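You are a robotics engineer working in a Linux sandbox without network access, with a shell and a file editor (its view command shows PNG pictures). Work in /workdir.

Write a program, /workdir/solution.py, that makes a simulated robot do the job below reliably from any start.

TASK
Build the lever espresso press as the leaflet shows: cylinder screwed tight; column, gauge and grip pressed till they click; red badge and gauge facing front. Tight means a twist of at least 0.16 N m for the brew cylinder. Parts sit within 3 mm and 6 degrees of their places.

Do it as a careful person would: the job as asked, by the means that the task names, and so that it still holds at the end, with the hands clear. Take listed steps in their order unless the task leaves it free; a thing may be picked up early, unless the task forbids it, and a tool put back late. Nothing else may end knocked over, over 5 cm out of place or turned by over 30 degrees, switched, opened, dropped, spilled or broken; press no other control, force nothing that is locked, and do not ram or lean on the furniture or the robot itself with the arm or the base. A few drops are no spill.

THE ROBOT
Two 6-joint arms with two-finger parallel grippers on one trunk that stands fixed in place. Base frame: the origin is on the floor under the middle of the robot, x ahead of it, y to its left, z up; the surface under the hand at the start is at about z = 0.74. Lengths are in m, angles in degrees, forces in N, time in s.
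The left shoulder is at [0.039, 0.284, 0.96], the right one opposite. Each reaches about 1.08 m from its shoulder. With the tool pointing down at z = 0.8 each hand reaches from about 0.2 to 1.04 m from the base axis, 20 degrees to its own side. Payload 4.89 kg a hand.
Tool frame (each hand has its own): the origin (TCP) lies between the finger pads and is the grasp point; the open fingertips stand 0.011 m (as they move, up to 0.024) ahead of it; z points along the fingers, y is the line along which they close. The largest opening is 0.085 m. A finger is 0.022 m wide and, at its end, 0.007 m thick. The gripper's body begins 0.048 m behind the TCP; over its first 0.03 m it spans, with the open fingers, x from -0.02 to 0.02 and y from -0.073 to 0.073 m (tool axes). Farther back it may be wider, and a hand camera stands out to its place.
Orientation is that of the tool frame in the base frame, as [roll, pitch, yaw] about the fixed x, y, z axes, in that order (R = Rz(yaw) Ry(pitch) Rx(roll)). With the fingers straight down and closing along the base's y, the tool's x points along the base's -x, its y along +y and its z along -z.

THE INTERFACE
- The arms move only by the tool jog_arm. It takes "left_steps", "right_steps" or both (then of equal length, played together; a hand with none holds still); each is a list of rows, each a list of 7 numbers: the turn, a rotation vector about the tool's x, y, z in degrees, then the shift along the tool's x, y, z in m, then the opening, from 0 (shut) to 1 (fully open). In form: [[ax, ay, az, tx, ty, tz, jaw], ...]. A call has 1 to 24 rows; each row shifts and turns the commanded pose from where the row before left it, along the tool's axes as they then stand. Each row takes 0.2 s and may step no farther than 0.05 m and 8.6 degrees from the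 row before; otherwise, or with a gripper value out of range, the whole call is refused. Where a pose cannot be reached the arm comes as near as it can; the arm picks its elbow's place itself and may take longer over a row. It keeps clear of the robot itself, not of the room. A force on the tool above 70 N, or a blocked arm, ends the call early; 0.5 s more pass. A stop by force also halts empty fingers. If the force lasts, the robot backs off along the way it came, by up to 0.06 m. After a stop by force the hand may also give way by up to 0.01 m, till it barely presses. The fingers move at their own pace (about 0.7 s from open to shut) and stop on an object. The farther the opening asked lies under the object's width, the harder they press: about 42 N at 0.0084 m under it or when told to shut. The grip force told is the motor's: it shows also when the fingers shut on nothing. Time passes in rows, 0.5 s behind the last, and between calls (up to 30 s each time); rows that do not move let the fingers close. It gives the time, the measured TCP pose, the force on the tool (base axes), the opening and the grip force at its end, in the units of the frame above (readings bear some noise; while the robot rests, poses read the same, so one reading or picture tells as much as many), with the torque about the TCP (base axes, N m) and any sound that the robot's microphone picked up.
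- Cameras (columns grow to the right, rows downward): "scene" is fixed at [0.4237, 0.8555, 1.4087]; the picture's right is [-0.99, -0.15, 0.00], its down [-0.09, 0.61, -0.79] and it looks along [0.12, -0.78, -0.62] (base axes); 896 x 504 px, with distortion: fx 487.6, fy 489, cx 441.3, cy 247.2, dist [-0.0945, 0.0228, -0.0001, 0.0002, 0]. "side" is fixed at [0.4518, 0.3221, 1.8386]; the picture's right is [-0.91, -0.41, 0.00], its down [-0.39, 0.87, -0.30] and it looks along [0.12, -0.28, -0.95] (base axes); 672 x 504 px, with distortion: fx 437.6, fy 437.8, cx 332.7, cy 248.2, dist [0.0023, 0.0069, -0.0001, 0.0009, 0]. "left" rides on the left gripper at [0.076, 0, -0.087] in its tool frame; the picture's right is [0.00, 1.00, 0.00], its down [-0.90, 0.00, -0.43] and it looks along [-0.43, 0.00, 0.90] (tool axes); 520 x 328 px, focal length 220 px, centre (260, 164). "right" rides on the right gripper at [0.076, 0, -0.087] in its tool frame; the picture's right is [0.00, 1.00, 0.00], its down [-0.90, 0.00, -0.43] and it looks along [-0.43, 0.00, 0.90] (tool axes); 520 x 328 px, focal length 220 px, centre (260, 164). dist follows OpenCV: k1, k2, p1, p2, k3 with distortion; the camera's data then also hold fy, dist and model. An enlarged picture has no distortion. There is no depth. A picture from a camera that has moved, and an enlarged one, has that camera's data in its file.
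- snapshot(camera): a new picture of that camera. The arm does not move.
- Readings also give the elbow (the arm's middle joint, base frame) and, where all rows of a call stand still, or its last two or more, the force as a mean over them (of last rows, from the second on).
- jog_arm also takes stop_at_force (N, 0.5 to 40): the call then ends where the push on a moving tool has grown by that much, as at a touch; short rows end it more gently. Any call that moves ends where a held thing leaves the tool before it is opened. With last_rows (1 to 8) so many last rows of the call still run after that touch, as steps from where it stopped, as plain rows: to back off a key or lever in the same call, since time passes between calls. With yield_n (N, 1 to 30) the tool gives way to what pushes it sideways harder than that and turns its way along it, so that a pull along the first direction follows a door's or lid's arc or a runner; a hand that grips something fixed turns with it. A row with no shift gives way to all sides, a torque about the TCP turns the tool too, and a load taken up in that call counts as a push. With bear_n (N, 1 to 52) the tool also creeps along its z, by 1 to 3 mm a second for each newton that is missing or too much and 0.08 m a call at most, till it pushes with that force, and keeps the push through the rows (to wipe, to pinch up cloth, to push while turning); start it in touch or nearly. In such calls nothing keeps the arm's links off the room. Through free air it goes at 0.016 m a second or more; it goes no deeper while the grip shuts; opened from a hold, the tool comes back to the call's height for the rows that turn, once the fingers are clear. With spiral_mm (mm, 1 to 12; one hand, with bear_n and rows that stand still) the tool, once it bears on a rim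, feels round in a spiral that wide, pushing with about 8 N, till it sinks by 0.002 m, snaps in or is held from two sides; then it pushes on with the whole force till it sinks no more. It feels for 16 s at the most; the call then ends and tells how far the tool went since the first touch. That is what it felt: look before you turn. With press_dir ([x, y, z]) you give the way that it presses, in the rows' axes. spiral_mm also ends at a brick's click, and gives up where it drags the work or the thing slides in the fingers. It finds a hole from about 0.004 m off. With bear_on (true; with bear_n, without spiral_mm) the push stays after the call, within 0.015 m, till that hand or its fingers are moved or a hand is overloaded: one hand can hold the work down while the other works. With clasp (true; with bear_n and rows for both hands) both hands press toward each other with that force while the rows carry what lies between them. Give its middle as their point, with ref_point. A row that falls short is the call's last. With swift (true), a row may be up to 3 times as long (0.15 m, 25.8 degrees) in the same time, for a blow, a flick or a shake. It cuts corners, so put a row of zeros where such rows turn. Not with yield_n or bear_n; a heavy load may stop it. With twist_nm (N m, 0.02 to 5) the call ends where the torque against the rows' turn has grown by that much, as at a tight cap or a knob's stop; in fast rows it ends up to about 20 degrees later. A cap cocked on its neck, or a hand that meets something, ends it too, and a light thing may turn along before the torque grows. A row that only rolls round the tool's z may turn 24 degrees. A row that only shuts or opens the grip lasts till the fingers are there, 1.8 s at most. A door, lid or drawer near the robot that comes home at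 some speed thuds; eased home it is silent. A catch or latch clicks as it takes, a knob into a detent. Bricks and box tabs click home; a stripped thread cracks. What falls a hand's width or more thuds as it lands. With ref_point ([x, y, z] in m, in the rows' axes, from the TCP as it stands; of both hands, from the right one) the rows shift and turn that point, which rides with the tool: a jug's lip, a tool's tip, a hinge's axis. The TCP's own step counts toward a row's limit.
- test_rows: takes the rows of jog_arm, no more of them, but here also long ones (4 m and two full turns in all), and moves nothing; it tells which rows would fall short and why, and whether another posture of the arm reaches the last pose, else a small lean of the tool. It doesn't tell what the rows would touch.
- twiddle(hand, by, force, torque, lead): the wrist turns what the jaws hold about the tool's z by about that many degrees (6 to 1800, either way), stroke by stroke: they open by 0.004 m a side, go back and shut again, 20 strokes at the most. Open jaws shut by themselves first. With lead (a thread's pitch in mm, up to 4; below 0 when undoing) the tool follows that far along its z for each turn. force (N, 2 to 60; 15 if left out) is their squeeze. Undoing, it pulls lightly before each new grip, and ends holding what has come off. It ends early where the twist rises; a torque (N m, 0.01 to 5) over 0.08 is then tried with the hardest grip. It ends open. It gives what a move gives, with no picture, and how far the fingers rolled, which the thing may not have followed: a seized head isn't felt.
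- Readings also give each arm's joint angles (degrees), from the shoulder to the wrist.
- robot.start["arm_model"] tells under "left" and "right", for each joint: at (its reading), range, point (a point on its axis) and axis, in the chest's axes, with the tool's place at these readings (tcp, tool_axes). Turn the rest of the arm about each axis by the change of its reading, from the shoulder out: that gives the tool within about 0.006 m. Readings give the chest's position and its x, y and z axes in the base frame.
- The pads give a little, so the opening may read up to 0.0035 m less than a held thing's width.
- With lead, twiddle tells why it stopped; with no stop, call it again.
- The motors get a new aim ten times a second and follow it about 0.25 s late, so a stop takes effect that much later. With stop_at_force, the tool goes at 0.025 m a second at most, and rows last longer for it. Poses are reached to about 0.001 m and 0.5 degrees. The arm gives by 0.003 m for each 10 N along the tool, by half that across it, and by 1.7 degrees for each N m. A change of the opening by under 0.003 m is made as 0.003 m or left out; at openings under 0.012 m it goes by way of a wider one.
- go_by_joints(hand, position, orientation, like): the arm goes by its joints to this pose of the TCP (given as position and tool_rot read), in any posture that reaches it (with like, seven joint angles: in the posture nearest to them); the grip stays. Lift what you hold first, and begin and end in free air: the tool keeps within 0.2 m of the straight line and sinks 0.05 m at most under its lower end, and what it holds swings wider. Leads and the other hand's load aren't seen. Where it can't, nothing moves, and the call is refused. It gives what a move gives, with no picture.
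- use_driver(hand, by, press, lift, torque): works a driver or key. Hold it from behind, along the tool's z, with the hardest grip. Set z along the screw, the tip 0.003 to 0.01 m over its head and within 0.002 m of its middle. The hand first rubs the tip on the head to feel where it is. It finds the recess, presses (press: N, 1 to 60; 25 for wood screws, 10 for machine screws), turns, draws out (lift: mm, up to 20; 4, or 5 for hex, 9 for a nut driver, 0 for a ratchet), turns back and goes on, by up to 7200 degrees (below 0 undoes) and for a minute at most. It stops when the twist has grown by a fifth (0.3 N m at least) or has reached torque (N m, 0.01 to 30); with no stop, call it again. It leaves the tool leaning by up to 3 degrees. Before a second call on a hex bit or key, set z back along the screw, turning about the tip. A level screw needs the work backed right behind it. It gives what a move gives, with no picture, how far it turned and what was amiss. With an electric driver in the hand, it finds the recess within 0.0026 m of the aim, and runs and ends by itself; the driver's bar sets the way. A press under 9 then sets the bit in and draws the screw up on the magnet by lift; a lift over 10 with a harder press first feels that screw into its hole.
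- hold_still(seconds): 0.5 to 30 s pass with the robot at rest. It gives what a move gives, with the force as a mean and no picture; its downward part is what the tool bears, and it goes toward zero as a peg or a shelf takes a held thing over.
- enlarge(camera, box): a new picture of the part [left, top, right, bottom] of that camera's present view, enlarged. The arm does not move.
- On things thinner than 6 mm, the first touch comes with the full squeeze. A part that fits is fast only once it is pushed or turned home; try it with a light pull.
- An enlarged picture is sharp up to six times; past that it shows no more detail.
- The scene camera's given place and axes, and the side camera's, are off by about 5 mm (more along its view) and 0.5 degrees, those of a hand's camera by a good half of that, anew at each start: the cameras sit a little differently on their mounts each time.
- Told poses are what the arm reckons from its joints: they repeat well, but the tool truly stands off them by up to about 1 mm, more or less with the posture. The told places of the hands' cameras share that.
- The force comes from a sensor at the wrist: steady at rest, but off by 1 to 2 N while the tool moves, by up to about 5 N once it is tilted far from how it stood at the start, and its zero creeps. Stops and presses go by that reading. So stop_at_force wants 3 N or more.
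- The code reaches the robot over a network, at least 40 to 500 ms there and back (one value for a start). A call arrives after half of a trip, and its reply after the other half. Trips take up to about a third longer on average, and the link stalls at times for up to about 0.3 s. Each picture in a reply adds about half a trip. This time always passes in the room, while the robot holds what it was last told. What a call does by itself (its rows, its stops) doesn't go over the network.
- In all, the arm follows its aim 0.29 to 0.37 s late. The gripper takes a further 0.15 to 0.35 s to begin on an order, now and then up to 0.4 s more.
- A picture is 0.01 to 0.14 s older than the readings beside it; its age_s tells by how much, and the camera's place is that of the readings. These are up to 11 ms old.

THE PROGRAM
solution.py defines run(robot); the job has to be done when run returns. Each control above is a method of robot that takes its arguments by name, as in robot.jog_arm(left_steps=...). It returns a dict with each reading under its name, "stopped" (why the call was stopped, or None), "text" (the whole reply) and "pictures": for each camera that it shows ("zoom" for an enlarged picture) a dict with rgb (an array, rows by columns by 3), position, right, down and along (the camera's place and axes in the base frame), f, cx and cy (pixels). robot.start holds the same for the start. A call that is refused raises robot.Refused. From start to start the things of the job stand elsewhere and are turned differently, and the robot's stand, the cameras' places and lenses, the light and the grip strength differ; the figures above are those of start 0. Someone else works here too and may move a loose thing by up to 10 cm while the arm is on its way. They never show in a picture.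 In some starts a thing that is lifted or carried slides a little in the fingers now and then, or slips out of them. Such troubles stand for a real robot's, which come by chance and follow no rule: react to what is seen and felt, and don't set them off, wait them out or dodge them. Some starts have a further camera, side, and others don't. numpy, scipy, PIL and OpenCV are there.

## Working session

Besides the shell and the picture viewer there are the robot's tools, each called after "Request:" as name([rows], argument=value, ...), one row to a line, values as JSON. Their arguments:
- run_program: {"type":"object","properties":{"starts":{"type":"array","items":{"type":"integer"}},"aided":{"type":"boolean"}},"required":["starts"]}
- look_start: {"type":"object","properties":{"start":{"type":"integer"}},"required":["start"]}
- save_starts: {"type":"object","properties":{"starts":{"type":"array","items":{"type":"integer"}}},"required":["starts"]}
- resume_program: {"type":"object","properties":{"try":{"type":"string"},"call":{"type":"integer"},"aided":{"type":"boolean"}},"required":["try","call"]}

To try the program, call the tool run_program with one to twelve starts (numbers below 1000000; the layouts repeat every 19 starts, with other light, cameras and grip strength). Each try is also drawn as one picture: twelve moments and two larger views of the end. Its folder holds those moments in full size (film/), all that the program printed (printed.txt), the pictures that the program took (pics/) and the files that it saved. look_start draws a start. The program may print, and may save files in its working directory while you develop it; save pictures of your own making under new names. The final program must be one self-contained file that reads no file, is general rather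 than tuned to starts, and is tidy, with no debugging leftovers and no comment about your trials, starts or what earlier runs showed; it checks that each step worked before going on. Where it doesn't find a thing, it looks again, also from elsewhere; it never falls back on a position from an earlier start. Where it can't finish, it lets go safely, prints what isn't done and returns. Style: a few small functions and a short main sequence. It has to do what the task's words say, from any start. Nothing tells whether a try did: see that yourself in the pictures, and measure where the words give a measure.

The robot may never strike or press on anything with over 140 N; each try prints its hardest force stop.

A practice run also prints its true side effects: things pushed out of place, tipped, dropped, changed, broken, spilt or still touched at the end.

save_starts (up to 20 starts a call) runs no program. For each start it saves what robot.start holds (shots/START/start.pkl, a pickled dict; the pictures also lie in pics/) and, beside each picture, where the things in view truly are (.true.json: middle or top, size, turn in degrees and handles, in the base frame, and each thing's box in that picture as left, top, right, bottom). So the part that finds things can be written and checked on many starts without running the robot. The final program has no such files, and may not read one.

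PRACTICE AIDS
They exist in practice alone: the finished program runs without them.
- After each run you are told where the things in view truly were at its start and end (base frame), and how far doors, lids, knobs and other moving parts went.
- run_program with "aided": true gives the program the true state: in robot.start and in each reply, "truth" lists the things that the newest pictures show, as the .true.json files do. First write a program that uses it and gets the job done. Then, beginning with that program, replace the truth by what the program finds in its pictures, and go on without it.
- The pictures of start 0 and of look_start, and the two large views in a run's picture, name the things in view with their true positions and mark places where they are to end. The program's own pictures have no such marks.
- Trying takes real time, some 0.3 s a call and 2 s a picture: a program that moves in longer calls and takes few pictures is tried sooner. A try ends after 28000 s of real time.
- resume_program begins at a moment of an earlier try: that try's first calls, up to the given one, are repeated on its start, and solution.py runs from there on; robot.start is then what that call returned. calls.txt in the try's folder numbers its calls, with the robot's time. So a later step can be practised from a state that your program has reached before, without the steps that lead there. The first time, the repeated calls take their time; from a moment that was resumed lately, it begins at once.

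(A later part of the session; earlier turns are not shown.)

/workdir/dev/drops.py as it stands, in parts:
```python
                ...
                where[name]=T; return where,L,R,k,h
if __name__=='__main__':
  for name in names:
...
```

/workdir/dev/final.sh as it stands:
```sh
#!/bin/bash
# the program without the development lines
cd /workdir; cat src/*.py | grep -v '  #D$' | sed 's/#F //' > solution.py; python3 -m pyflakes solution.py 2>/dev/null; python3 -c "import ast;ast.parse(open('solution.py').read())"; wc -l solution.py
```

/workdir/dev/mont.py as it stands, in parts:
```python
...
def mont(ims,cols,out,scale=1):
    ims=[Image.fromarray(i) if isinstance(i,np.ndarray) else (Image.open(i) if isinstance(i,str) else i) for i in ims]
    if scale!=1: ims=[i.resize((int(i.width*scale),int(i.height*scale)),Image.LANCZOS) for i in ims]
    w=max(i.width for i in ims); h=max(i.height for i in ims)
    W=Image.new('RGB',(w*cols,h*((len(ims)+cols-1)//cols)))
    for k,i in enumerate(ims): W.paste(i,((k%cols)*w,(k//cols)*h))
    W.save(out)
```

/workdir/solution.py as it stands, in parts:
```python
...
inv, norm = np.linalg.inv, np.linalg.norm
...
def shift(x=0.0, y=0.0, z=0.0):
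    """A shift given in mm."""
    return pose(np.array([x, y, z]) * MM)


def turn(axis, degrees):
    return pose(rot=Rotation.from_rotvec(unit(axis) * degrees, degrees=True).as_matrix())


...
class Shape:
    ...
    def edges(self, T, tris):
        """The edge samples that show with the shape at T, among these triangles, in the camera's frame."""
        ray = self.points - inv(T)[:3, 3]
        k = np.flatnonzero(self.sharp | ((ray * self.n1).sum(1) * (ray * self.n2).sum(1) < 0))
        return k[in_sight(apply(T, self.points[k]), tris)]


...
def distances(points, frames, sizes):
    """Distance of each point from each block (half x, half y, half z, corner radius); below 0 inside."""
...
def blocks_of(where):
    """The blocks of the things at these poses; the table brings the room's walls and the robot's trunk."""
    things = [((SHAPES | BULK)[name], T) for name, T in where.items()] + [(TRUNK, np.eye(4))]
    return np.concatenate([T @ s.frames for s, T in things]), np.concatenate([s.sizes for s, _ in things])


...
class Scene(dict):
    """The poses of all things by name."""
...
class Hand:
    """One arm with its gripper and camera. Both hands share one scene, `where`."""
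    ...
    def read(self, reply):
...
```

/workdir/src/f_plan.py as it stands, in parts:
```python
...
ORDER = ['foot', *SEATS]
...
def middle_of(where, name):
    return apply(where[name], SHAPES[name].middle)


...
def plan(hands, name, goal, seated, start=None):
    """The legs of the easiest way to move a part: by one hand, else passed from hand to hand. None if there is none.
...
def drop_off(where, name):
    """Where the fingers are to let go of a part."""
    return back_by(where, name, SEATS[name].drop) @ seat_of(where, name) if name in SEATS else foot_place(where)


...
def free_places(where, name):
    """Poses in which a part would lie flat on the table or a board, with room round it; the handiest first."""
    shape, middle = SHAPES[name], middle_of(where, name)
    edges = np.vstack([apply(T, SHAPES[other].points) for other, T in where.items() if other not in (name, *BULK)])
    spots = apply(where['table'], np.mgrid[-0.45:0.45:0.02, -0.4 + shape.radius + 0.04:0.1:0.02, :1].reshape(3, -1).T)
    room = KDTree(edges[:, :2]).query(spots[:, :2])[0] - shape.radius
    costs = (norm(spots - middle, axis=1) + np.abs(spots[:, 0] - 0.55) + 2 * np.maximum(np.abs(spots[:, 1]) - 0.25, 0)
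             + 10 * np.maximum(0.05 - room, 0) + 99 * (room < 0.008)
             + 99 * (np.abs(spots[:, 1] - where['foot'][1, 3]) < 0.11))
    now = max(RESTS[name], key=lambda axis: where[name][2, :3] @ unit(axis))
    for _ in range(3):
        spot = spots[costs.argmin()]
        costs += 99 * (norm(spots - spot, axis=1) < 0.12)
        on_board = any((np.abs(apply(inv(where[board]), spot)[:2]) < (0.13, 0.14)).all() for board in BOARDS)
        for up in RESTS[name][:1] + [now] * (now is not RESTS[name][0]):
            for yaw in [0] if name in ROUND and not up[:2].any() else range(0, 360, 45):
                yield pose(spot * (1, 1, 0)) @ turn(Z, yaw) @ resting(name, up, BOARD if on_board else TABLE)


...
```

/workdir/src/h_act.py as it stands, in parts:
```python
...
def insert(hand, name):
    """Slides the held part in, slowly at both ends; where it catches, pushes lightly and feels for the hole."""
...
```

Request:
run_program(starts=[53,54,55,56], aided=false)

```text
start 53: the program ran to its end; ended at 1961 s after 911 calls; force stops 0; side effects: none; picture: runs/036_start53/film.png
truly, at the start (base frame, m): press foot middle [0.586, 0.027, 0.765], turned -87.0 degrees; drip pan middle [0.438, 0.44, 0.757], turned -8.0 degrees; drip grate middle [0.522, 0.408, 0.753], turned -19.0 degrees; enamel beaker middle [0.414, 0.286, 0.774], turned 165.0 degrees; brew arm middle [0.569, 0.196, 0.767], turned 117.0 degrees; press basket middle [0.65, -0.366, 0.76], turned 52.0 degrees; shower plate middle [0.468, -0.224, 0.753], turned -87.0 degrees; heat sleeve middle [0.554, -0.137, 0.764], turned -87.0 degrees; piston middle [0.552, -0.207, 0.782], turned -1.0 degrees; lever middle [0.625, -0.205, 0.759], turned 3.0 degrees; hinge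 pin middle [0.681, -0.277, 0.758], turned -177.0 degrees; column middle [0.677, 0.366, 0.765], turned 103.0 degrees; brew cylinder middle [0.484, -0.353, 0.777], turned -75.0 degrees; pressure gauge middle [0.581, -0.283, 0.758], turned 46.0 degrees; lever grip middle [0.676, -0.156, 0.762], turned 3.0 degrees; frame board middle [0.538, 0.32, 0.757], turned -92.0 degrees
truly, at the end (base frame, m): press foot middle [0.548, 0.034, 0.765], turned -90.0 degrees; drip pan middle [0.53, 0.034, 0.766], turned -90.0 degrees; drip grate middle [0.53, 0.035, 0.773], turned -91.0 degrees; enamel beaker middle [0.531, 0.034, 0.803], turned 140.0 degrees; brew arm middle [0.561, 0.018, 0.869], turned -90.0 degrees; press basket middle [0.53, 0.034, 0.858], turned 159.0 degrees; shower plate middle [0.529, 0.034, 0.873], turned -61.0 degrees; heat sleeve middle [0.529, 0.034, 0.897], turned -100.0 degrees; piston middle [0.53, 0.034, 0.911], turned 21.0 degrees; lever middle [0.536, 0.034, 0.953], turned -90.0 degrees; hinge pin middle [0.605, 0.024, 0.955], turned 170.0 degrees; column middle [0.605, 0.034, 0.863], turned -90.0 degrees; brew cylinder middle [0.53, 0.034, 0.893], turned 154.0 degrees; pressure gauge middle [0.529, -0.022, 0.892], turned -90.0 degrees; lever grip middle [0.455, 0.035, 0.951], turned -90.0 degrees; frame board middle [0.538, 0.32, 0.757], turned -92.0 degrees
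Trouble: the arm slipped out of the fingers.
Trouble: no way to handle the basket.
The press is built.

start 54: the program ran to its end; ended at 1731 s after 874 calls; force stops 0; side effects: none; picture: runs/036_start54/film.png
truly, at the start (base frame, m): press foot middle [0.575, 0.025, 0.765], turned -86.0 degrees; drip pan middle [0.405, 0.354, 0.757], turned 63.0 degrees; drip grate middle [0.512, 0.231, 0.753], turned 78.0 degrees; enamel beaker middle [0.404, 0.199, 0.774], turned 124.0 degrees; brew arm middle [0.66, 0.197, 0.766], turned 30.0 degrees; press basket middle [0.426, -0.162, 0.764], turned -90.0 degrees; shower plate middle [0.374, -0.246, 0.75], turned 116.0 degrees; heat sleeve middle [0.508, -0.125, 0.764], turned 117.0 degrees; piston middle [0.528, -0.263, 0.782], turned -9.0 degrees; lever middle [0.584, -0.236, 0.759], turned 0.0 degrees; hinge pin middle [0.636, -0.311, 0.758], turned 180.0 degrees; column middle [0.644, 0.393, 0.766], turned -13.0 degrees; brew cylinder middle [0.435, -0.353, 0.777], turned -91.0 degrees; pressure gauge middle [0.525, -0.37, 0.758], turned 93.0 degrees; lever grip middle [0.637, -0.19, 0.762], turned 0.0 degrees; press leaflet middle [0.826, -0.259, 0.873], turned -98.0 degrees
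truly, at the end (base frame, m): press foot middle [0.538, 0.025, 0.765], turned -90.0 degrees; drip pan middle [0.521, 0.025, 0.766], turned 90.0 degrees; drip grate middle [0.522, 0.025, 0.773], turned 90.0 degrees; enamel beaker middle [0.521, 0.025, 0.803], turned 106.0 degrees; brew arm middle [0.551, 0.008, 0.869], turned -90.0 degrees; press basket middle [0.521, 0.025, 0.859], turned -80.0 degrees; shower plate middle [0.521, 0.025, 0.874], turned -121.0 degrees; heat sleeve middle [0.52, 0.025, 0.897], turned 130.0 degrees; piston middle [0.52, 0.025, 0.911], turned 14.0 degrees; lever middle [0.527, 0.025, 0.953], turned -90.0 degrees; hinge pin middle [0.596, 0.015, 0.955], turned 170.0 degrees; column middle [0.596, 0.024, 0.863], turned -90.0 degrees; brew cylinder middle [0.52, 0.025, 0.893], turned 141.0 degrees; pressure gauge middle [0.52, -0.031, 0.892], turned -90.0 degrees; lever grip middle [0.446, 0.025, 0.951], turned -90.0 degrees; lever board middle [0.526, -0.252, 0.749], turned -90.0 degrees
Trouble: the grate is not where it was.
Trouble: the gauge met something before its seat.
Trouble: the lever slipped out of the fingers.
The press is built.

start 55: the program ran to its end; ended at 1743 s after 846 calls; force stops 0; side effects: none; picture: runs/036_start55/film.png
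truly, at the start (base frame, m): press foot middle [0.716, 0.042, 0.765], turned 95.0 degrees; drip pan middle [0.485, 0.382, 0.757], turned -125.0 degrees; drip grate middle [0.56, 0.241, 0.753], turned 4.0 degrees; enamel beaker middle [0.496, 0.116, 0.765], turned -157.0 degrees; brew arm middle [0.715, 0.238, 0.766], turned 32.0 degrees; press basket middle [0.523, -0.208, 0.764], turned -92.0 degrees; shower plate middle [0.536, -0.285, 0.753], turned -24.0 degrees; heat sleeve middle [0.607, -0.175, 0.764], turned -62.0 degrees; piston middle [0.608, -0.301, 0.782], turned -92.0 degrees; lever middle [0.679, -0.287, 0.759], turned -2.0 degrees; hinge pin middle [0.729, -0.363, 0.758], turned 178.0 degrees; column middle [0.76, 0.399, 0.762], turned -174.0 degrees; brew cylinder middle [0.521, -0.383, 0.777], turned -92.0 degrees; pressure gauge middle [0.656, -0.422, 0.758], turned 174.0 degrees; lever grip middle [0.733, -0.242, 0.762], turned -2.0 degrees; lever board middle [0.62, -0.301, 0.749], turned -92.0 degrees
truly, at the end (base frame, m): press foot middle [0.547, -0.009, 0.765], turned -90.0 degrees; drip pan middle [0.529, -0.009, 0.766], turned -90.0 degrees; drip grate middle [0.528, -0.01, 0.773], turned 90.0 degrees; enamel beaker middle [0.527, -0.009, 0.803], turned -30.0 degrees; brew arm middle [0.56, -0.025, 0.869], turned -90.0 degrees; press basket middle [0.53, -0.009, 0.859], turned -73.0 degrees; shower plate middle [0.53, -0.008, 0.874], turned -6.0 degrees; heat sleeve middle [0.528, -0.009, 0.897], turned -41.0 degrees; piston middle [0.529, -0.009, 0.911], turned -60.0 degrees; lever middle [0.535, -0.008, 0.953], turned -90.0 degrees; hinge pin middle [0.604, -0.018, 0.955], turned 169.0 degrees; column middle [0.604, -0.009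, 0.863], turned -90.0 degrees; brew cylinder middle [0.529, -0.009, 0.893], turned 133.0 degrees; pressure gauge middle [0.529, -0.065, 0.892], turned -90.0 degrees; lever grip middle [0.454, -0.008, 0.951], turned -90.0 degrees; lever board middle [0.62, -0.301, 0.749], turned -92.0 degrees
Trouble: the fingers missed the grate.
Trouble: the column slipped out of the fingers.
The press is built.

start 56: the program ran to its end; ended at 1702 s after 810 calls; force stops 0; side effects: none; picture: runs/036_start56/film.png
truly, at the start (base frame, m): press foot middle [0.762, 0.018, 0.765], turned -91.0 degrees; drip pan middle [0.855, 0.357, 0.755], turned 1.0 degrees; drip grate middle [0.625, 0.379, 0.753], turned -81.0 degrees; enamel beaker middle [0.519, 0.21, 0.765], turned 93.0 degrees; brew arm middle [0.749, 0.221, 0.766], turned -17.0 degrees; press basket middle [0.635, -0.12, 0.764], turned -95.0 degrees; shower plate middle [0.602, -0.205, 0.753], turned 18.0 degrees; heat sleeve middle [0.724, -0.13, 0.764], turned -95.0 degrees; piston middle [0.692, -0.268, 0.782], turned 167.0 degrees; lever middle [0.785, -0.208, 0.759], turned -5.0 degrees; hinge pin middle [0.831, -0.287, 0.758], turned 175.0 degrees; column middle [0.811, 0.442, 0.762], turned 88.0 degrees; brew cylinder middle [0.559, -0.349, 0.772], turned -156.0 degrees; pressure gauge middle [0.7, -0.332, 0.758], turned -106.0 degrees; lever grip middle [0.842, -0.166, 0.762], turned -5.0 degrees; lever board middle [0.726, -0.219, 0.749], turned -95.0 degrees
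truly, at the end (base frame, m): press foot middle [0.619, 0.036, 0.765], turned -90.0 degrees; drip pan middle [0.602, 0.036, 0.766], turned -90.0 degrees; drip grate middle [0.602, 0.036, 0.773], turned -89.0 degrees; enamel beaker middle [0.602, 0.035, 0.803], turned 88.0 degrees; brew arm middle [0.633, 0.02, 0.869], turned -90.0 degrees; press basket middle [0.602, 0.036, 0.859], turned -90.0 degrees; shower plate middle [0.602, 0.035, 0.874], turned 41.0 degrees; heat sleeve middle [0.601, 0.036, 0.897], turned -75.0 degrees; piston middle [0.601, 0.037, 0.911], turned -162.0 degrees; lever middle [0.608, 0.036, 0.953], turned -90.0 degrees; hinge pin middle [0.677, 0.026, 0.955], turned 11.0 degrees; column middle [0.677, 0.036, 0.863], turned -90.0 degrees; brew cylinder middle [0.601, 0.036, 0.893], turned 73.0 degrees; pressure gauge middle [0.601, -0.02, 0.892], turned -90.0 degrees; lever grip middle [0.527, 0.036, 0.951], turned -90.0 degrees
Trouble: the grate is not where it was.
The press is built.
```

View /workdir/runs/036_start53/film.png

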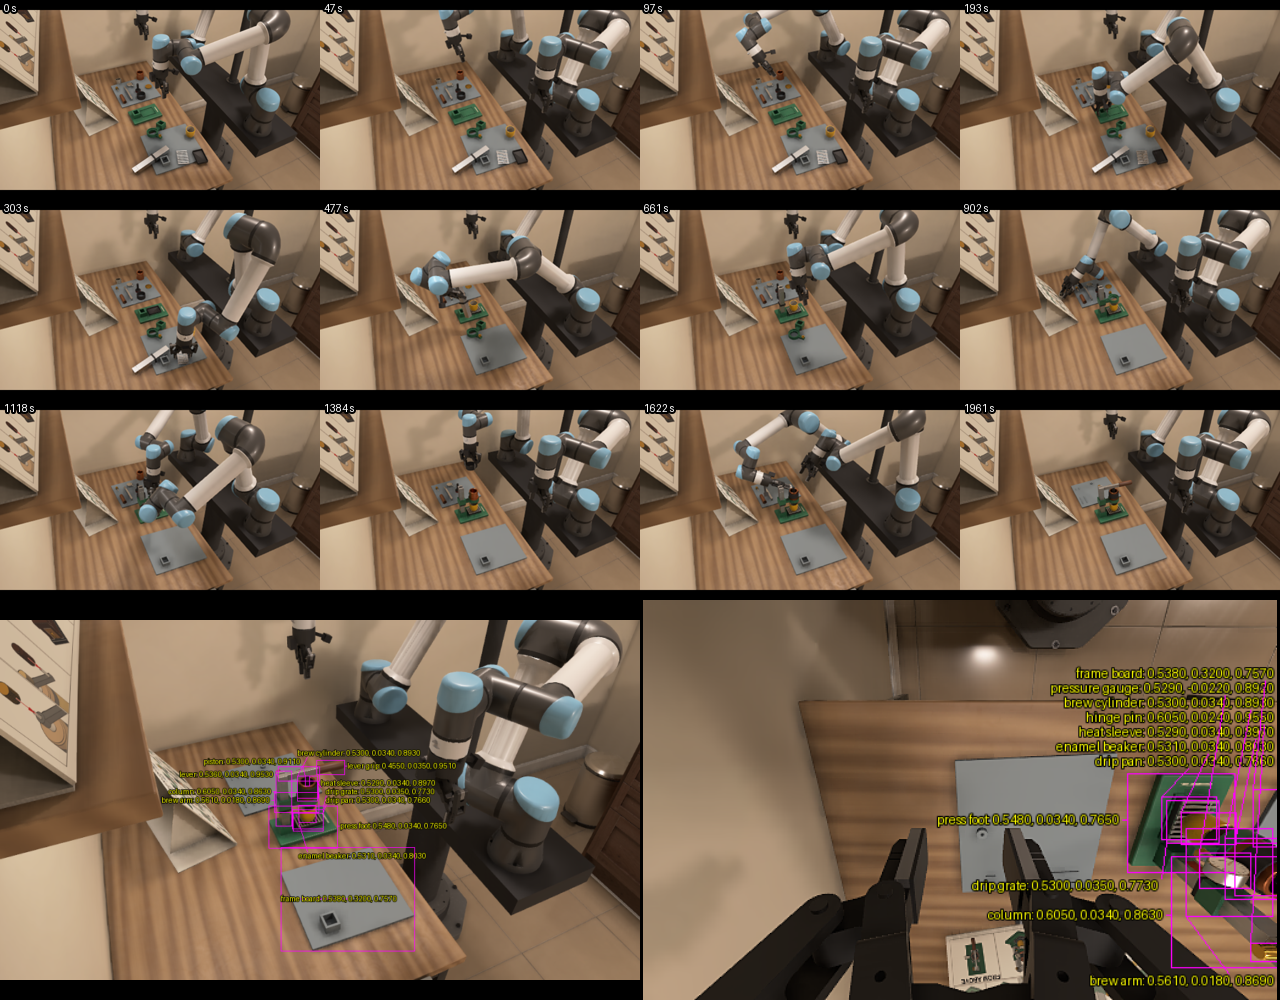

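```bash
cd /workdir; ls runs/036_start53/pics | wc -l; ls runs/036_start53/pics | head -5; cat dev/mont.py
```

```text
382
000_left.json
000_left.png
000_right.json
000_right.png
000_scene.json
from PIL import Image
import numpy as np
def mont(ims,cols,out,scale=1):
    ims=[Image.fromarray(i) if isinstance(i,np.ndarray) else (Image.open(i) if isinstance(i,str) else i) for i in ims]
    if scale!=1: ims=[i.resize((int(i.width*scale),int(i.height*scale)),Image.LANCZOS) for i in ims]
    w=max(i.width for i in ims); h=max(i.height for i in ims)
    W=Image.new('RGB',(w*cols,h*((len(ims)+cols-1)//cols)))
    for k,i in enumerate(ims): W.paste(i,((k%cols)*w,(k//cols)*h))
    W.save(out)
```

```bash
cd /workdir && awk '$2>760 && $2<1130' runs/036_start53/calls.txt | tr '\n' ';' | sed 's/jog_arm/j/g; s/enlarge/E/g; s/ s / /g'; echo; ls runs/036_start53/pics | grep png | sed -n '5,200p' | tr '\n' ' '
```

```text
342 761.5 j;343 761.6 E;344 768.0 j;345 770.4 j;346 770.6 E;347 771.8 j;348 774.2 j;349 776.4 j;350 778.5 j;351 781.9 j;352 783.4 j;353 785.5 j;354 787.0 j;355 788.5 j;356 790.9 j;357 791.0 E;358 796.0 j;359 796.2 E;360 802.0 j;361 807.3 j;362 807.5 E;363 808.7 j;364 811.1 j;365 812.6 j;366 814.0 j;367 815.5 j;368 817.0 j;369 819.2 j;370 820.5 j;371 821.8 j;372 823.1 j;373 824.3 j;374 826.3 j;375 828.0 j;376 829.5 j;377 831.9 j;378 832.1 E;379 836.7 j;380 836.9 E;381 843.4 j;382 849.1 j;383 852.4 j;384 852.6 E;385 853.8 j;386 856.1 j;387 857.6 j;388 859.1 j;389 861.2 j;390 862.7 j;391 864.0 j;392 865.2 j;393 866.3 j;394 868.4 j;395 869.8 j;396 871.3 j;397 875.6 j;398 875.8 E;399 879.6 j;400 879.8 E;401 885.9 j;402 889.8 j;403 890.0 E;404 891.2 j;405 893.5 j;406 895.0 j;407 896.5 j;408 897.9 j;409 899.4 j;410 901.6 j;411 903.0 j;412 904.5 j;413 906.5 j;414 908.0 j;415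 909.4 j;416 912.3 j;417 912.5 E;418 915.6 j;419 915.8 E;420 921.0 j;421 926.8 j;422 928.7 j;423 930.4 j;424 930.6 E;425 934.3 j;426 934.5 E;427 939.3 j;428 944.9 j;429 948.6 j;430 952.1 j;431 952.3 E;432 956.4 j;433 956.6 E;434 962.8 j;435 967.1 j;436 967.3 E;437 968.5 j;438 970.9 j;439 972.4 j;440 973.8 j;441 975.3 j;442 976.8 j;443 979.1 j;444 980.6 j;445 981.9 j;446 983.1 j;447 984.2 j;448 986.2 j;449 987.7 j;450 989.2 j;451 991.6 j;452 991.8 E;453 996.3 j;454 996.5 E;455 1000.5 j;456 1004.2 j;457 1004.4 E;458 1005.6 j;459 1008.0 j;460 1010.4 j;461 1011.7 j;462 1014.9 j;463 1019.0 j;464 1021.2 j;465 1027.1 j;466 1028.8 j;467 1029.0 E;468 1029.3 E;469 1032.0 j;470 1033.4 j;471 1034.9 j;472 1036.4 j;473 1037.9 j;474 1038.0 E;475 1038.3 E;476 1040.3 j;477 1041.8 j;478 1043.2 j;479 1046.3 j;480 1047.8 j;481 1050.1 j;482 1051.5 j;483 1053.0 j;484 1053.2 E;485 1054.9 j;486 1055.1 E;487 1061.5 j;488 1062.8 j;489 1066.2 j;490 1066.4 E;491 1070.2 j;492 1070.4 E;493 1074.0 j;494 1078.5 j;495 1078.7 E;496 1079.9 j;497 1082.2 j;498 1083.7 j;499 1085.2 j;500 1087.5 j;501 1091.3 j;502 1093.8 j;503 1096.1 j;504 1098.2 j;505 1102.5 j;506 1102.7 E;507 1103.0 E;508 1105.9 j;509 1107.4 j;510 1108.8 j;511 1110.3 j;512 1111.8 j;513 1112.0 E;514 1112.3 E;515 1114.3 j;516 1116.8 j;517 1118.3 j;518 1119.8 j;519 1119.9 E;520 1121.6 j;521 1121.8 E;522 1126.5 j;
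005_zoom.png 007_zoom.png 010_zoom.png 012_zoom.png 015_zoom.png 017_zoom.png 019_zoom.png 022_zoom.png 026_zoom.png 028_zoom.png 031_zoom.png 033_zoom.png 036_zoom.png 038_zoom.png 041_zoom.png 043_zoom.png 049_zoom.png 052_zoom.png 054_zoom.png 057_zoom.png 061_zoom.png 063_zoom.png 066_zoom.png 070_zoom.png 076_zoom.png 078_zoom.png 082_zoom.png 085_zoom.png 090_zoom.png 107_zoom.png 110_zoom.png 112_zoom.png 115_zoom.png 120_zoom.png 130_zoom.png 131_zoom.png 138_zoom.png 139_zoom.png 150_zoom.png 152_zoom.png 155_zoom.png 158_zoom.png 161_zoom.png 176_zoom.png 177_zoom.png 183_zoom.png 184_zoom.png 194_zoom.png 196_zoom.png 199_zoom.png 202_zoom.png 205_zoom.png 220_zoom.png 221_zoom.png 228_zoom.png 229_zoom.png 238_zoom.png 240_zoom.png 245_zoom.png 247_zoom.png 251_zoom.png 265_zoom.png 266_zoom.png 272_zoom.png 273_zoom.png 298_zoom.png 300_zoom.png 305_zoom.png 308_zoom.png 312_zoom.png 326_zoom.png 331_zoom.png 334_zoom.png 336_zoom.png 338_zoom.png 340_zoom.png 344_zoom.png 356_zoom.png 358_zoom.png 364_zoom.png 365_zoom.png 380_zoom.png 382_zoom.png 387_zoom.png 389_zoom.png 392_zoom.png 404_zoom.png 406_zoom.png 409_zoom.png 426_zoom.png 428_zoom.png 432_zoom.png 447_zoom.png 449_zoom.png 452_zoom.png 467_zoom.png 469_zoom.png 474_zoom.png 476_zoom.png 482_zoom.png 484_zoom.png 487_zoom.png 503_zoom.png 505_zoom.png 509_zoom.png 519_zoom.png 520_zoom.png 526_zoom.png 527_zoom.png 536_zoom.png 538_zoom.png 543_zoom.png 545_zoom.png 548_zoom.png 559_zoom.png 560_zoom.png 566_zoom.png 567_zoom.png 573_zoom.png 575_zoom.png 578_zoom.png 580_zoom.png 583_zoom.png 594_zoom.png 595_zoom.png 602_zoom.png 603_zoom.png 673_zoom.png 678_zoom.png 685_zoom.png 687_zoom.png 691_zoom.png 702_zoom.png 703_zoom.png 709_zoom.png 710_zoom.png 721_zoom.png 723_zoom.png 728_zoom.png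 730_zoom.png 733_zoom.png 746_zoom.png 747_zoom.png 751_zoom.png 752_zoom.png 763_zoom.png 765_zoom.png 772_zoom.png 775_zoom.png 778_zoom.png 792_zoom.png 793_zoom.png 799_zoom.png 800_zoom.png 814_zoom.png 816_zoom.png 821_zoom.png 823_zoom.png 827_zoom.png 836_zoom.png 837_zoom.png 843_zoom.png 844_zoom.png 857_zoom.png 861_zoom.png 865_zoom.png 867_zoom.png 869_zoom.png 872_zoom.png 879_zoom.png 880_zoom.png 886_zoom.png 887_zoom.png 899_zoom.png 904_zoom.png 908_zoom.png 910_zoom.png 912_zoom.png 915_zoom.png 927_zoom.png 928_zoom.png 934_zoom.png 935_zoom.png 963_zoom.png 969_zoom.png 972_zoom.png 974_zoom.png 
```

```bash
cd /workdir && python3 -c "
import sys; sys.path.insert(0,'dev')
from mont import mont
ks=[380,382,387,389,392,404,406,409,426,428,432,447,449,452,467,469,482,484,487,503]
mont([f'runs/036_start53/pics/{k}_zoom.png' for k in ks],5,'/tmp/m.png',0.55)"
```

```text
(no output)
```

View /tmp/m.png

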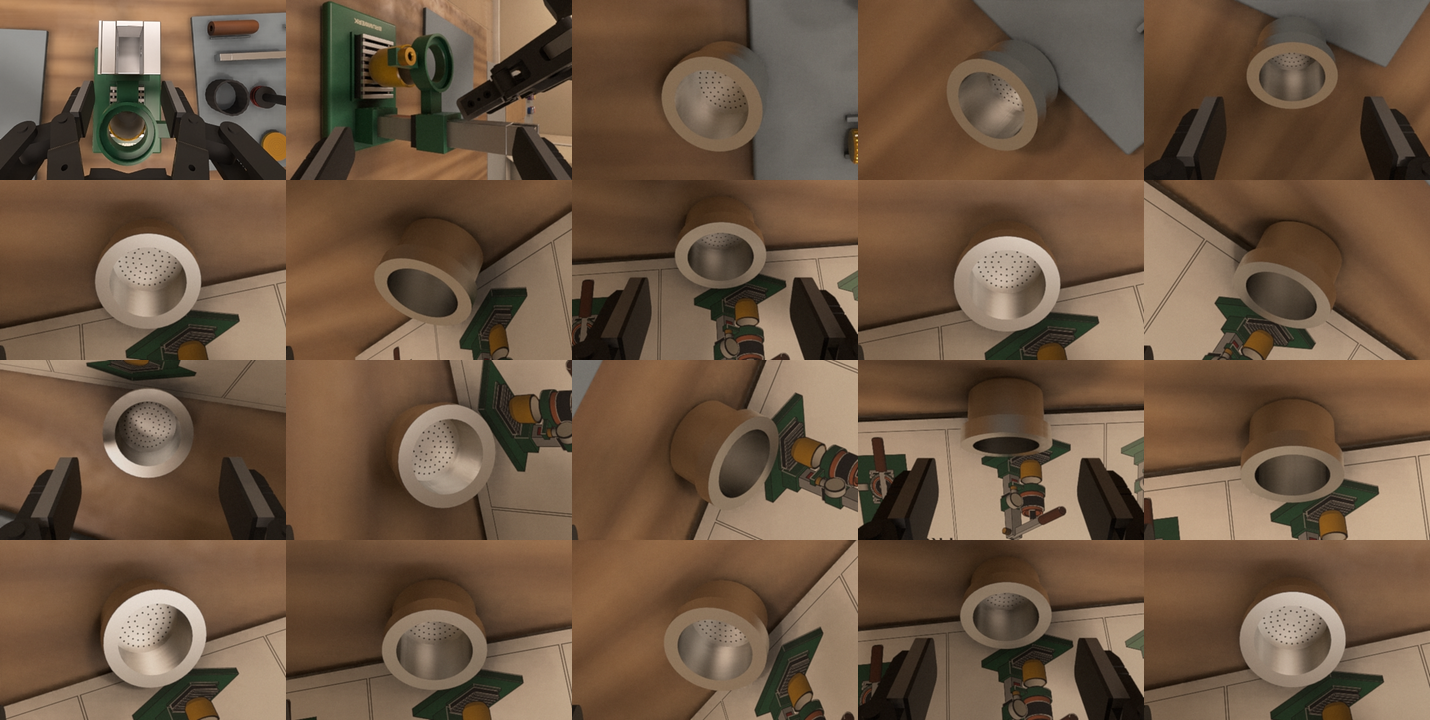

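```bash
cd /workdir; ls runs/035_start51/pics | grep png | tail -75 | tr '\n' ' ' | sed 's/_zoom.png//g'; python3 -c "
import sys,glob; sys.path.insert(0,'dev')
from mont import mont
fs=sorted(glob.glob('runs/035_start51/pics/*_zoom.png'),key=lambda f:int(f.split('/')[-1].split('_')[0]))
mont(fs[-50:-20],6,'/tmp/m.png',0.48); print([f.split('/')[-1][:-9] for f in fs[-50:-20]])"
```

```text
563 574 575 582 583 641 645 650 652 655 664 665 671 672 684 687 693 695 698 716 717 735 736 740 741 752 754 757 760 763 779 780 786 787 800 802 807 809 812 822 823 829 830 843 847 850 855 857 859 862 872 873 879 880 893 895 898 900 902 906 917 918 922 923 934 940 945 947 949 952 964 965 971 972 999 ['760', '763', '779', '780', '786', '787', '800', '802', '807', '809', '812', '822', '823', '829', '830', '843', '847', '850', '855', '857', '859', '862', '872', '873', '879', '880', '893', '895', '898', '900']
```

View /tmp/m.png

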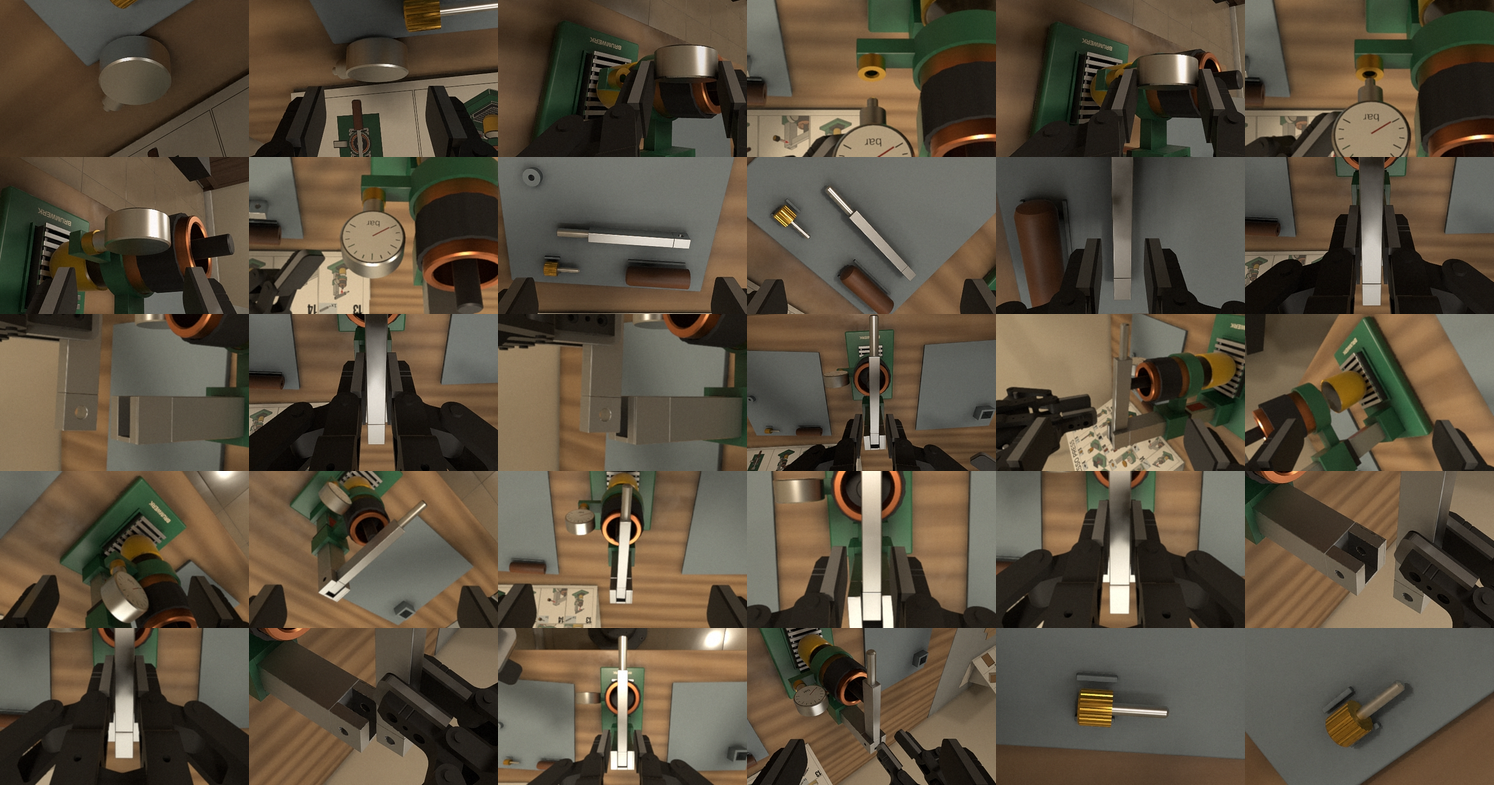

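```bash
cd /workdir && python3 -c "
import sys,glob; sys.path.insert(0,'dev')
from mont import mont
g=lambda r:sorted(glob.glob(f'runs/{r}/pics/*_zoom.png'),key=lambda f:int(f.split('/')[-1].split('_')[0]))
fs=g('036_start54'); a=fs[-60:-42]
fs=g('036_start55'); b=fs[36:54]
mont(a+b,6,'/tmp/m.png',0.44); print([f.split('/')[-1][:-9] for f in a+b])"
```

```text
['637', '638', '649', '651', '656', '658', '662', '676', '677', '693', '694', '699', '703', '709', '711', '712', '716', '717', '141', '142', '153', '155', '158', '161', '165', '173', '175', '180', '182', '184', '187', '190', '200', '201', '204', '205']
```

View /tmp/m.png

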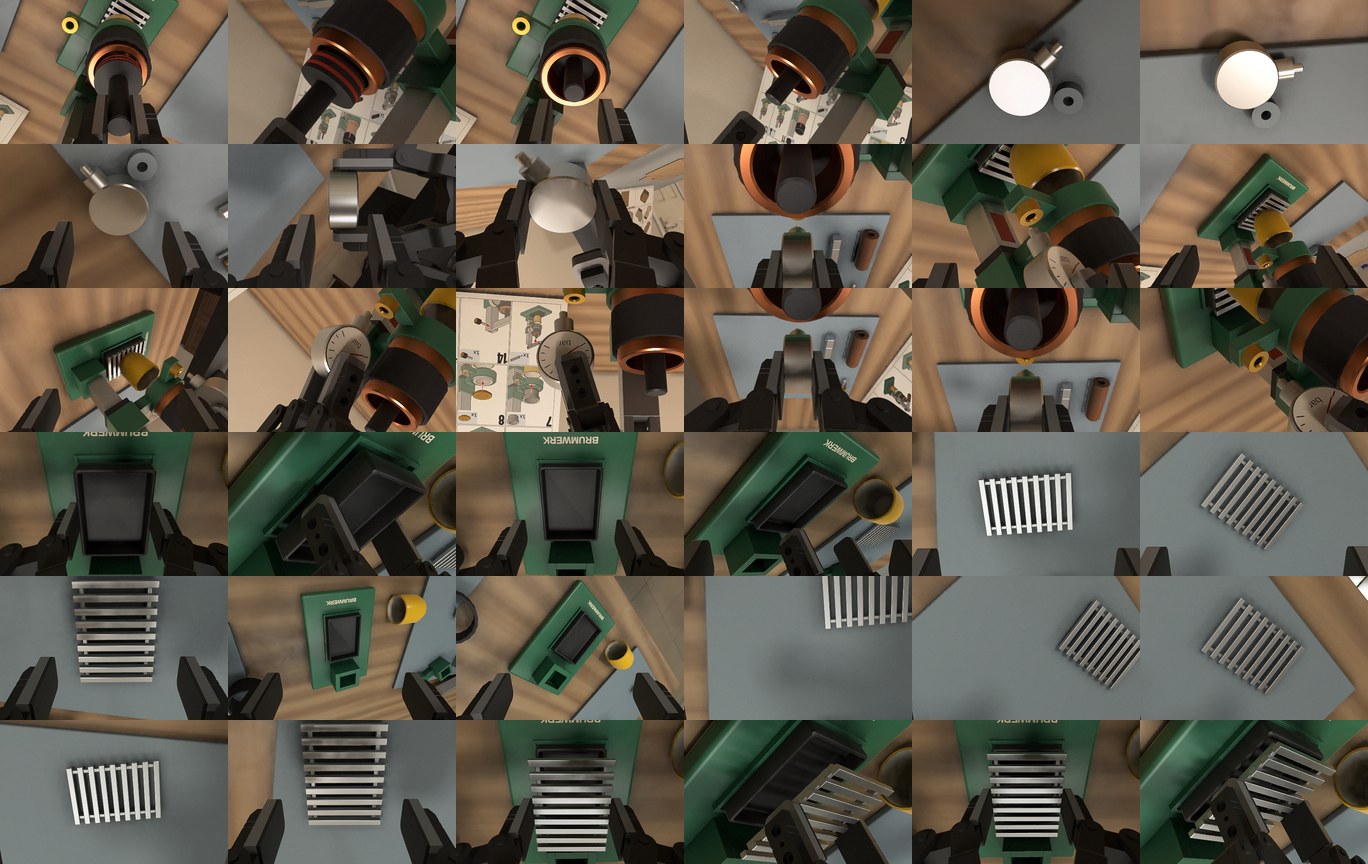

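```bash
cd /workdir && python3 - <<'EOF'
def sub(f,a,b):
    p='/workdir/src/'+f; s=open(p).read(); assert s.count(a)==1,(f,a,s.count(a)); open(p,'w').write(s.replace(a,b))
sub('f_plan.py','''    room = KDTree(edges[:, :2]).query(spots[:, :2])[0] - shape.radius
    costs = (norm(spots - middle, axis=1) + np.abs(spots[:, 0] - 0.55) + 2 * np.maximum(np.abs(spots[:, 1]) - 0.25, 0)
''','''    leaflet, way = distances(spots, *blocks_of({'leaflet': where['leaflet']})).min(0), norm(spots - middle, axis=1)
    room = np.minimum(KDTree(edges[:, :2]).query(spots[:, :2])[0], leaflet - 0.03) - shape.radius
    costs = (way + (way < 0.04) + np.abs(spots[:, 0] - 0.55) + 2 * np.maximum(np.abs(spots[:, 1]) - 0.25, 0)
''')
EOF
bash dev/final.sh && python3 dev/lint.py; ls -d runs/03[1-4]_*; ls runs/032_start34/*.pkl | xargs -n1 basename | tr '\n' ' '
cat > dev/aside.py <<'EOF'
import sys,pickle,time,importlib.util,glob
import numpy as np
np.set_printoptions(suppress=True,precision=3,linewidth=170)
def load(p):
    sp=importlib.util.spec_from_file_location('s'+str(abs(hash(p))),p); m=importlib.util.module_from_spec(sp); sp.loader.exec_module(m); return m
def scene(m,run,label):
    calls,w,hs,state,truth=pickle.load(open(f'runs/{run}/state_{label}.pkl','rb'))
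    class Rb: start=state
    where=m.Scene(); where.update(w); where.built=m.ORDER[:m.ORDER.index(label)]
    H=m.Hand(Rb,'left',where),m.Hand(Rb,'right',where); H[0].other,H[1].other=H[::-1]
    return where,H
def pick(m,where,H,name):
    for k,place in enumerate(m.free_places(where,name)):
        legs=m.plan(H,name,m.shift(z=3)@place,False)
        if legs and m.plan(H,name,m.drop_off(where,name),name in m.SEATS,place): return k,place
    return None,None
if __name__=='__main__':
    old,new=load('bak/final_035.py'),load('solution.py')
    for arg in sys.argv[1:]:
        run,name=arg.split(':')
        for tag,m in(('old',old),('new',new)):
            where,H=scene(m,run,name); t=time.time()
            direct=bool(m.plan(H,name,m.drop_off(where,name),True))
            k,place=pick(m,where,H,name)
            if place is None: print(arg,tag,'NONE'); continue
            ok=0; rng=np.random.default_rng(0); at=m.middle_of(where,name)
            for _ in range(6):
                where[name]=m.shift(*rng.normal(0,1.5,2))@place@m.turn(m.Z,rng.uniform(-7,7))
                ok+=bool(m.plan(H,name,m.drop_off(where,name),True))
            print(arg,tag,'direct',direct,'from',at,'to',place[:3,3],'k',k,'onward ok',ok,'/6',f'{time.time()-t:.0f}s',flush=True)
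EOF
export OMP_NUM_THREADS=1 OPENBLAS_NUM_THREADS=1; python3 dev/aside.py 032_start34:basket 032_start34:plate 032_start34:cylinder
```

```text
1879 solution.py
long function fit 35
long function stand 30
long function meeting 27
long function plan 31
runs/031_start31
runs/031_start33
runs/031_start34
runs/031_start35
runs/032_start34
runs/032_start36
runs/032_start37
runs/032_start38
runs/033_start39
runs/033_start40
runs/033_start44
runs/034_start45
runs/034_start46
runs/034_start47
scenes.pkl state_arm.pkl state_basket.pkl state_beaker.pkl state_column.pkl state_cylinder.pkl state_foot.pkl state_gauge.pkl state_grate.pkl state_grip.pkl state_lever.pkl state_pan.pkl state_pin.pkl state_piston.pkl state_plate.pkl state_review.pkl state_sleeve.pkl 032_start34:basket old direct False from [ 0.65  -0.366  0.761] to [ 0.796 -0.245  0.74 ] k 0 onward ok 6 /6 6s
032_start34:basket new direct False from [ 0.65  -0.366  0.761] to [ 0.616 -0.425  0.74 ] k 0 onward ok 6 /6 7s
032_start34:plate old direct True from [ 0.468 -0.224  0.754] to [ 0.491 -0.265  0.749] k 0 onward ok 6 /6 3s
032_start34:plate new direct True from [ 0.468 -0.224  0.754] to [ 0.491 -0.265  0.749] k 0 onward ok 6 /6 3s
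032_start34:cylinder old direct True from [ 0.484 -0.354  0.778] to [ 0.487 -0.265  0.749] k 0 onward ok 6 /6 4s
032_start34:cylinder new direct True from [ 0.484 -0.354  0.778] to [ 0.487 -0.265  0.749] k 0 onward ok 6 /6 4s
```

```bash
cd /workdir && cat dev/mk.sh; cat dev/tr.sh
```

```text
#!/bin/bash
# mk.sh [run label [until]]  -> dev solution.py (optionally with the state to resume from)
cd /workdir; cat src/*.py dev/dbg.py $EXTRA > solution.py
if [ -n "$1" ]; then python3 - "$1" "$2" "$3" <<'P'
import sys,base64,pickle
b=open(f'runs/{sys.argv[1]}/state_{sys.argv[2]}.pkl','rb').read()
open('solution.py','a').write(f"\nBLOB={base64.b64encode(b)!r}\nFROM={sys.argv[2]!r}\nUNTIL={sys.argv[3]!r}\n"); print('resume',sys.argv[1],'call',pickle.loads(b)[0])
P
else echo -e "\nBLOB=FROM=None" >> solution.py; fi
#!/bin/bash
# the notable lines of runs
for d in "$@"; do echo "## $d"; grep -i "trouble\|LOST\|STOPPED [[]\|WRONG\|touched\|spiral\|DROP\|landed\|MISS\|doubtful\|thud\|crack\|wide\|regard\|Error\|== end\|plan.*(.*(" $d/printed.txt | grep -v "^  \|^<run" | sed 's/the [a-z]* tool went since the first touch//; s/| stopped in row . ([a-z]* hand): it sank.*/SANK/' | cut -c1-${W:-130} | head -${N:-40}; done
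```

```bash
cd /workdir && cat bak/src_035/*.py dev/dbg.py > solution.py && echo -e "\nBLOB=FROM=None\nUNTIL='plate'" >> solution.py && grep -n "UNTIL" solution.py
```

```text
1900:            if name == UNTIL: raise Trouble('until')  #D
1994:UNTIL=None
2009:UNTIL='plate'
```

Request:
run_program(starts=[53], aided=true)

```text
start 53: the program ran to its end; ended at 766 s after 352 calls; force stops 0; side effects: none; picture: runs/037_start53/film.png
truly, at the start (base frame, m): press foot middle [0.586, 0.027, 0.765], turned -87.0 degrees; drip pan middle [0.438, 0.44, 0.757], turned -8.0 degrees; drip grate middle [0.522, 0.408, 0.753], turned -19.0 degrees; enamel beaker middle [0.414, 0.286, 0.774], turned 165.0 degrees; brew arm middle [0.569, 0.196, 0.767], turned 117.0 degrees; press basket middle [0.65, -0.366, 0.76], turned 52.0 degrees; shower plate middle [0.468, -0.224, 0.753], turned -87.0 degrees; heat sleeve middle [0.554, -0.137, 0.764], turned -87.0 degrees; piston middle [0.552, -0.207, 0.782], turned -1.0 degrees; lever middle [0.625, -0.205, 0.759], turned 3.0 degrees; hinge pin middle [0.681, -0.277, 0.758], turned -177.0 degrees; column middle [0.677, 0.366, 0.765], turned 103.0 degrees; brew cylinder middle [0.484, -0.353, 0.777], turned -75.0 degrees; pressure gauge middle [0.581, -0.283, 0.758], turned 46.0 degrees; lever grip middle [0.676, -0.156, 0.762], turned 3.0 degrees; frame board middle [0.538, 0.32, 0.757], turned -92.0 degrees
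truly, at the end (base frame, m): press foot middle [0.547, 0.034, 0.765], turned -90.0 degrees; drip pan middle [0.529, 0.034, 0.766], turned -90.0 degrees; drip grate middle [0.529, 0.034, 0.773], turned -90.0 degrees; enamel beaker middle [0.529, 0.034, 0.803], turned 137.0 degrees; brew arm middle [0.561, 0.018, 0.869], turned -90.0 degrees; press basket middle [0.529, 0.034, 0.859], turned 154.0 degrees; shower plate middle [0.468, -0.224, 0.753], turned -87.0 degrees; heat sleeve middle [0.554, -0.137, 0.764], turned -87.0 degrees; piston middle [0.552, -0.207, 0.782], turned -1.0 degrees; lever middle [0.625, -0.205, 0.759], turned 3.0 degrees; hinge pin middle [0.681, -0.277, 0.758], turned -177.0 degrees; column middle [0.605, 0.034, 0.863], turned -90.0 degrees; brew cylinder middle [0.484, -0.353, 0.777], turned -75.0 degrees; pressure gauge middle [0.581, -0.283, 0.758], turned 46.0 degrees; lever grip middle [0.676, -0.156, 0.762], turned 3.0 degrees; frame board middle [0.538, 0.32, 0.757], turned -92.0 degrees
97
[210] column: width 30.0 of 30 force [1.2 0.5 0. ]
[217] column: line up [0.78 0.77] moved [-0.13  1.46  0.82] [0.   0.16 0.39] vs truth [0.3 0.5 0.3] tilt 0
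[224] column: line up [0.78 0.77] moved [-0.12 -0.2  -0.4 ] [ 0.04  0.05 -0.01] vs truth [0.  0.1 0.3] tilt 0
[232] column: advance left 1.3 [ 0.1 -0.1 -2.2]
[243] column: bear 15 z 992.9 force [-1.6  0.2 16.1]
   [244] SOUND ['heard: snap']
[244] column: bear 28 z 992.1 force [-2.3  0.7 28.4]
[248] column: check [0.72 0.78] moved [0.06 0.11 0.18] [ 0.14 -0.08 -0.06] vs truth [0.3 0.  0.2] tilt 0
[248] == arm clock 525 cpu 84
[255] arm: inspect 0.75 0.53 moved [0.19 0.16 0.33] [-0.24  0.53  0.17] vs truth [-0.3 -0.1  0.4] tilt 10
[255] arm: plan left(26,30)
[259] arm: pre-grasp 0.87 moved [-0.24 -0.28  0.25] [-0.07  0.04  0.04] vs truth [ 0.  -0.2  0.6] tilt 10
[262] arm: width 42.8 of 42.3 force [0.9 0.4 0.2]
[270] arm: line up [0.84 0.78] moved [0.23 0.87 0.17] [ 0.31 -0.19  0.36] vs truth [-0.4  0.3 -0.4] tilt 0
[277] arm: line up [0.84 0.79] moved [ 0.6  -0.46 -0.58] [-0.03  0.14 -0.08] vs truth [ 0.5  0.2 -0.2] tilt 0
[281] arm: advance left 59.2 [-1.5 -3.3 -3.3]
[282] arm: spiral {'spiral_mm': 3} left 7.5 [-1.7 -2.4 -1.7]
[284] arm: advance left -0.6 [-0.7 -1.7  0.1]
[289] arm: check [0.67 0.66] moved [-0.37  0.23 -0.54] [ 1.04 -0.07 -0.02] vs truth [-0.2  0.2 -0.5] tilt 1
[289] == basket clock 636 cpu 102
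[295] basket: inspect 0.63 0.54 moved [-0.05 -0.1   0.14] [ 0.1   0.25 -7.9 ] vs truth [0.2 0.2 0.6] tilt 17
[295] basket: plan right(5,15)
[298] basket: pre-grasp 0.61 moved [-0.31  0.11 -0.18] [-0.02  0.24  0.  ] vs truth [ 0.3 -0.1  0.3] tilt 17
[304] basket: width 48.0 of 49.4 force [-0.4  0.6  0.5]
[314] basket: inspect 0.66 0.55 moved [ 0.23 -0.19  0.49] [ -0.38   0.3  104.38] vs truth [ 0.3 -0.1  0.7] tilt 0
[314] basket: plan right(0,1)
[317] basket: pre-grasp 0.57 moved [ 0.4   0.05 -0.28] [0.22 0.05 0.01] vs truth [ 0.6 -0.4  0.4] tilt 0
[321] basket: width 48.0 of 49.4 force [-0.4 -0.6  1. ]
[329] basket: line up [0.72 0.71] moved [-0.23 -0.88  0.44] [-0.49  0.41 -0.14] vs truth [ 0.3 -0.4  1.1] tilt 2
[336] basket: line up [0.78 0.71] moved [ 0.1   0.69 -0.79] [ 0.2  -0.44 -0.01] vs truth [ 0.6  0.  -0.7] tilt 2
[344] basket: advance left 4.8 [-0.6  0.1 -0.2]
[349] basket: check [0.84 0.72] moved [-0.45 -0.24  0.14] [0.13 0.03 0.05] vs truth [ 1.   0.4 -0.5] tilt 1
Stopped: until. Not done: plate, cylinder, sleeve, piston, gauge, lever, pin, grip.
[349] == end clock 755 cpu 114
```

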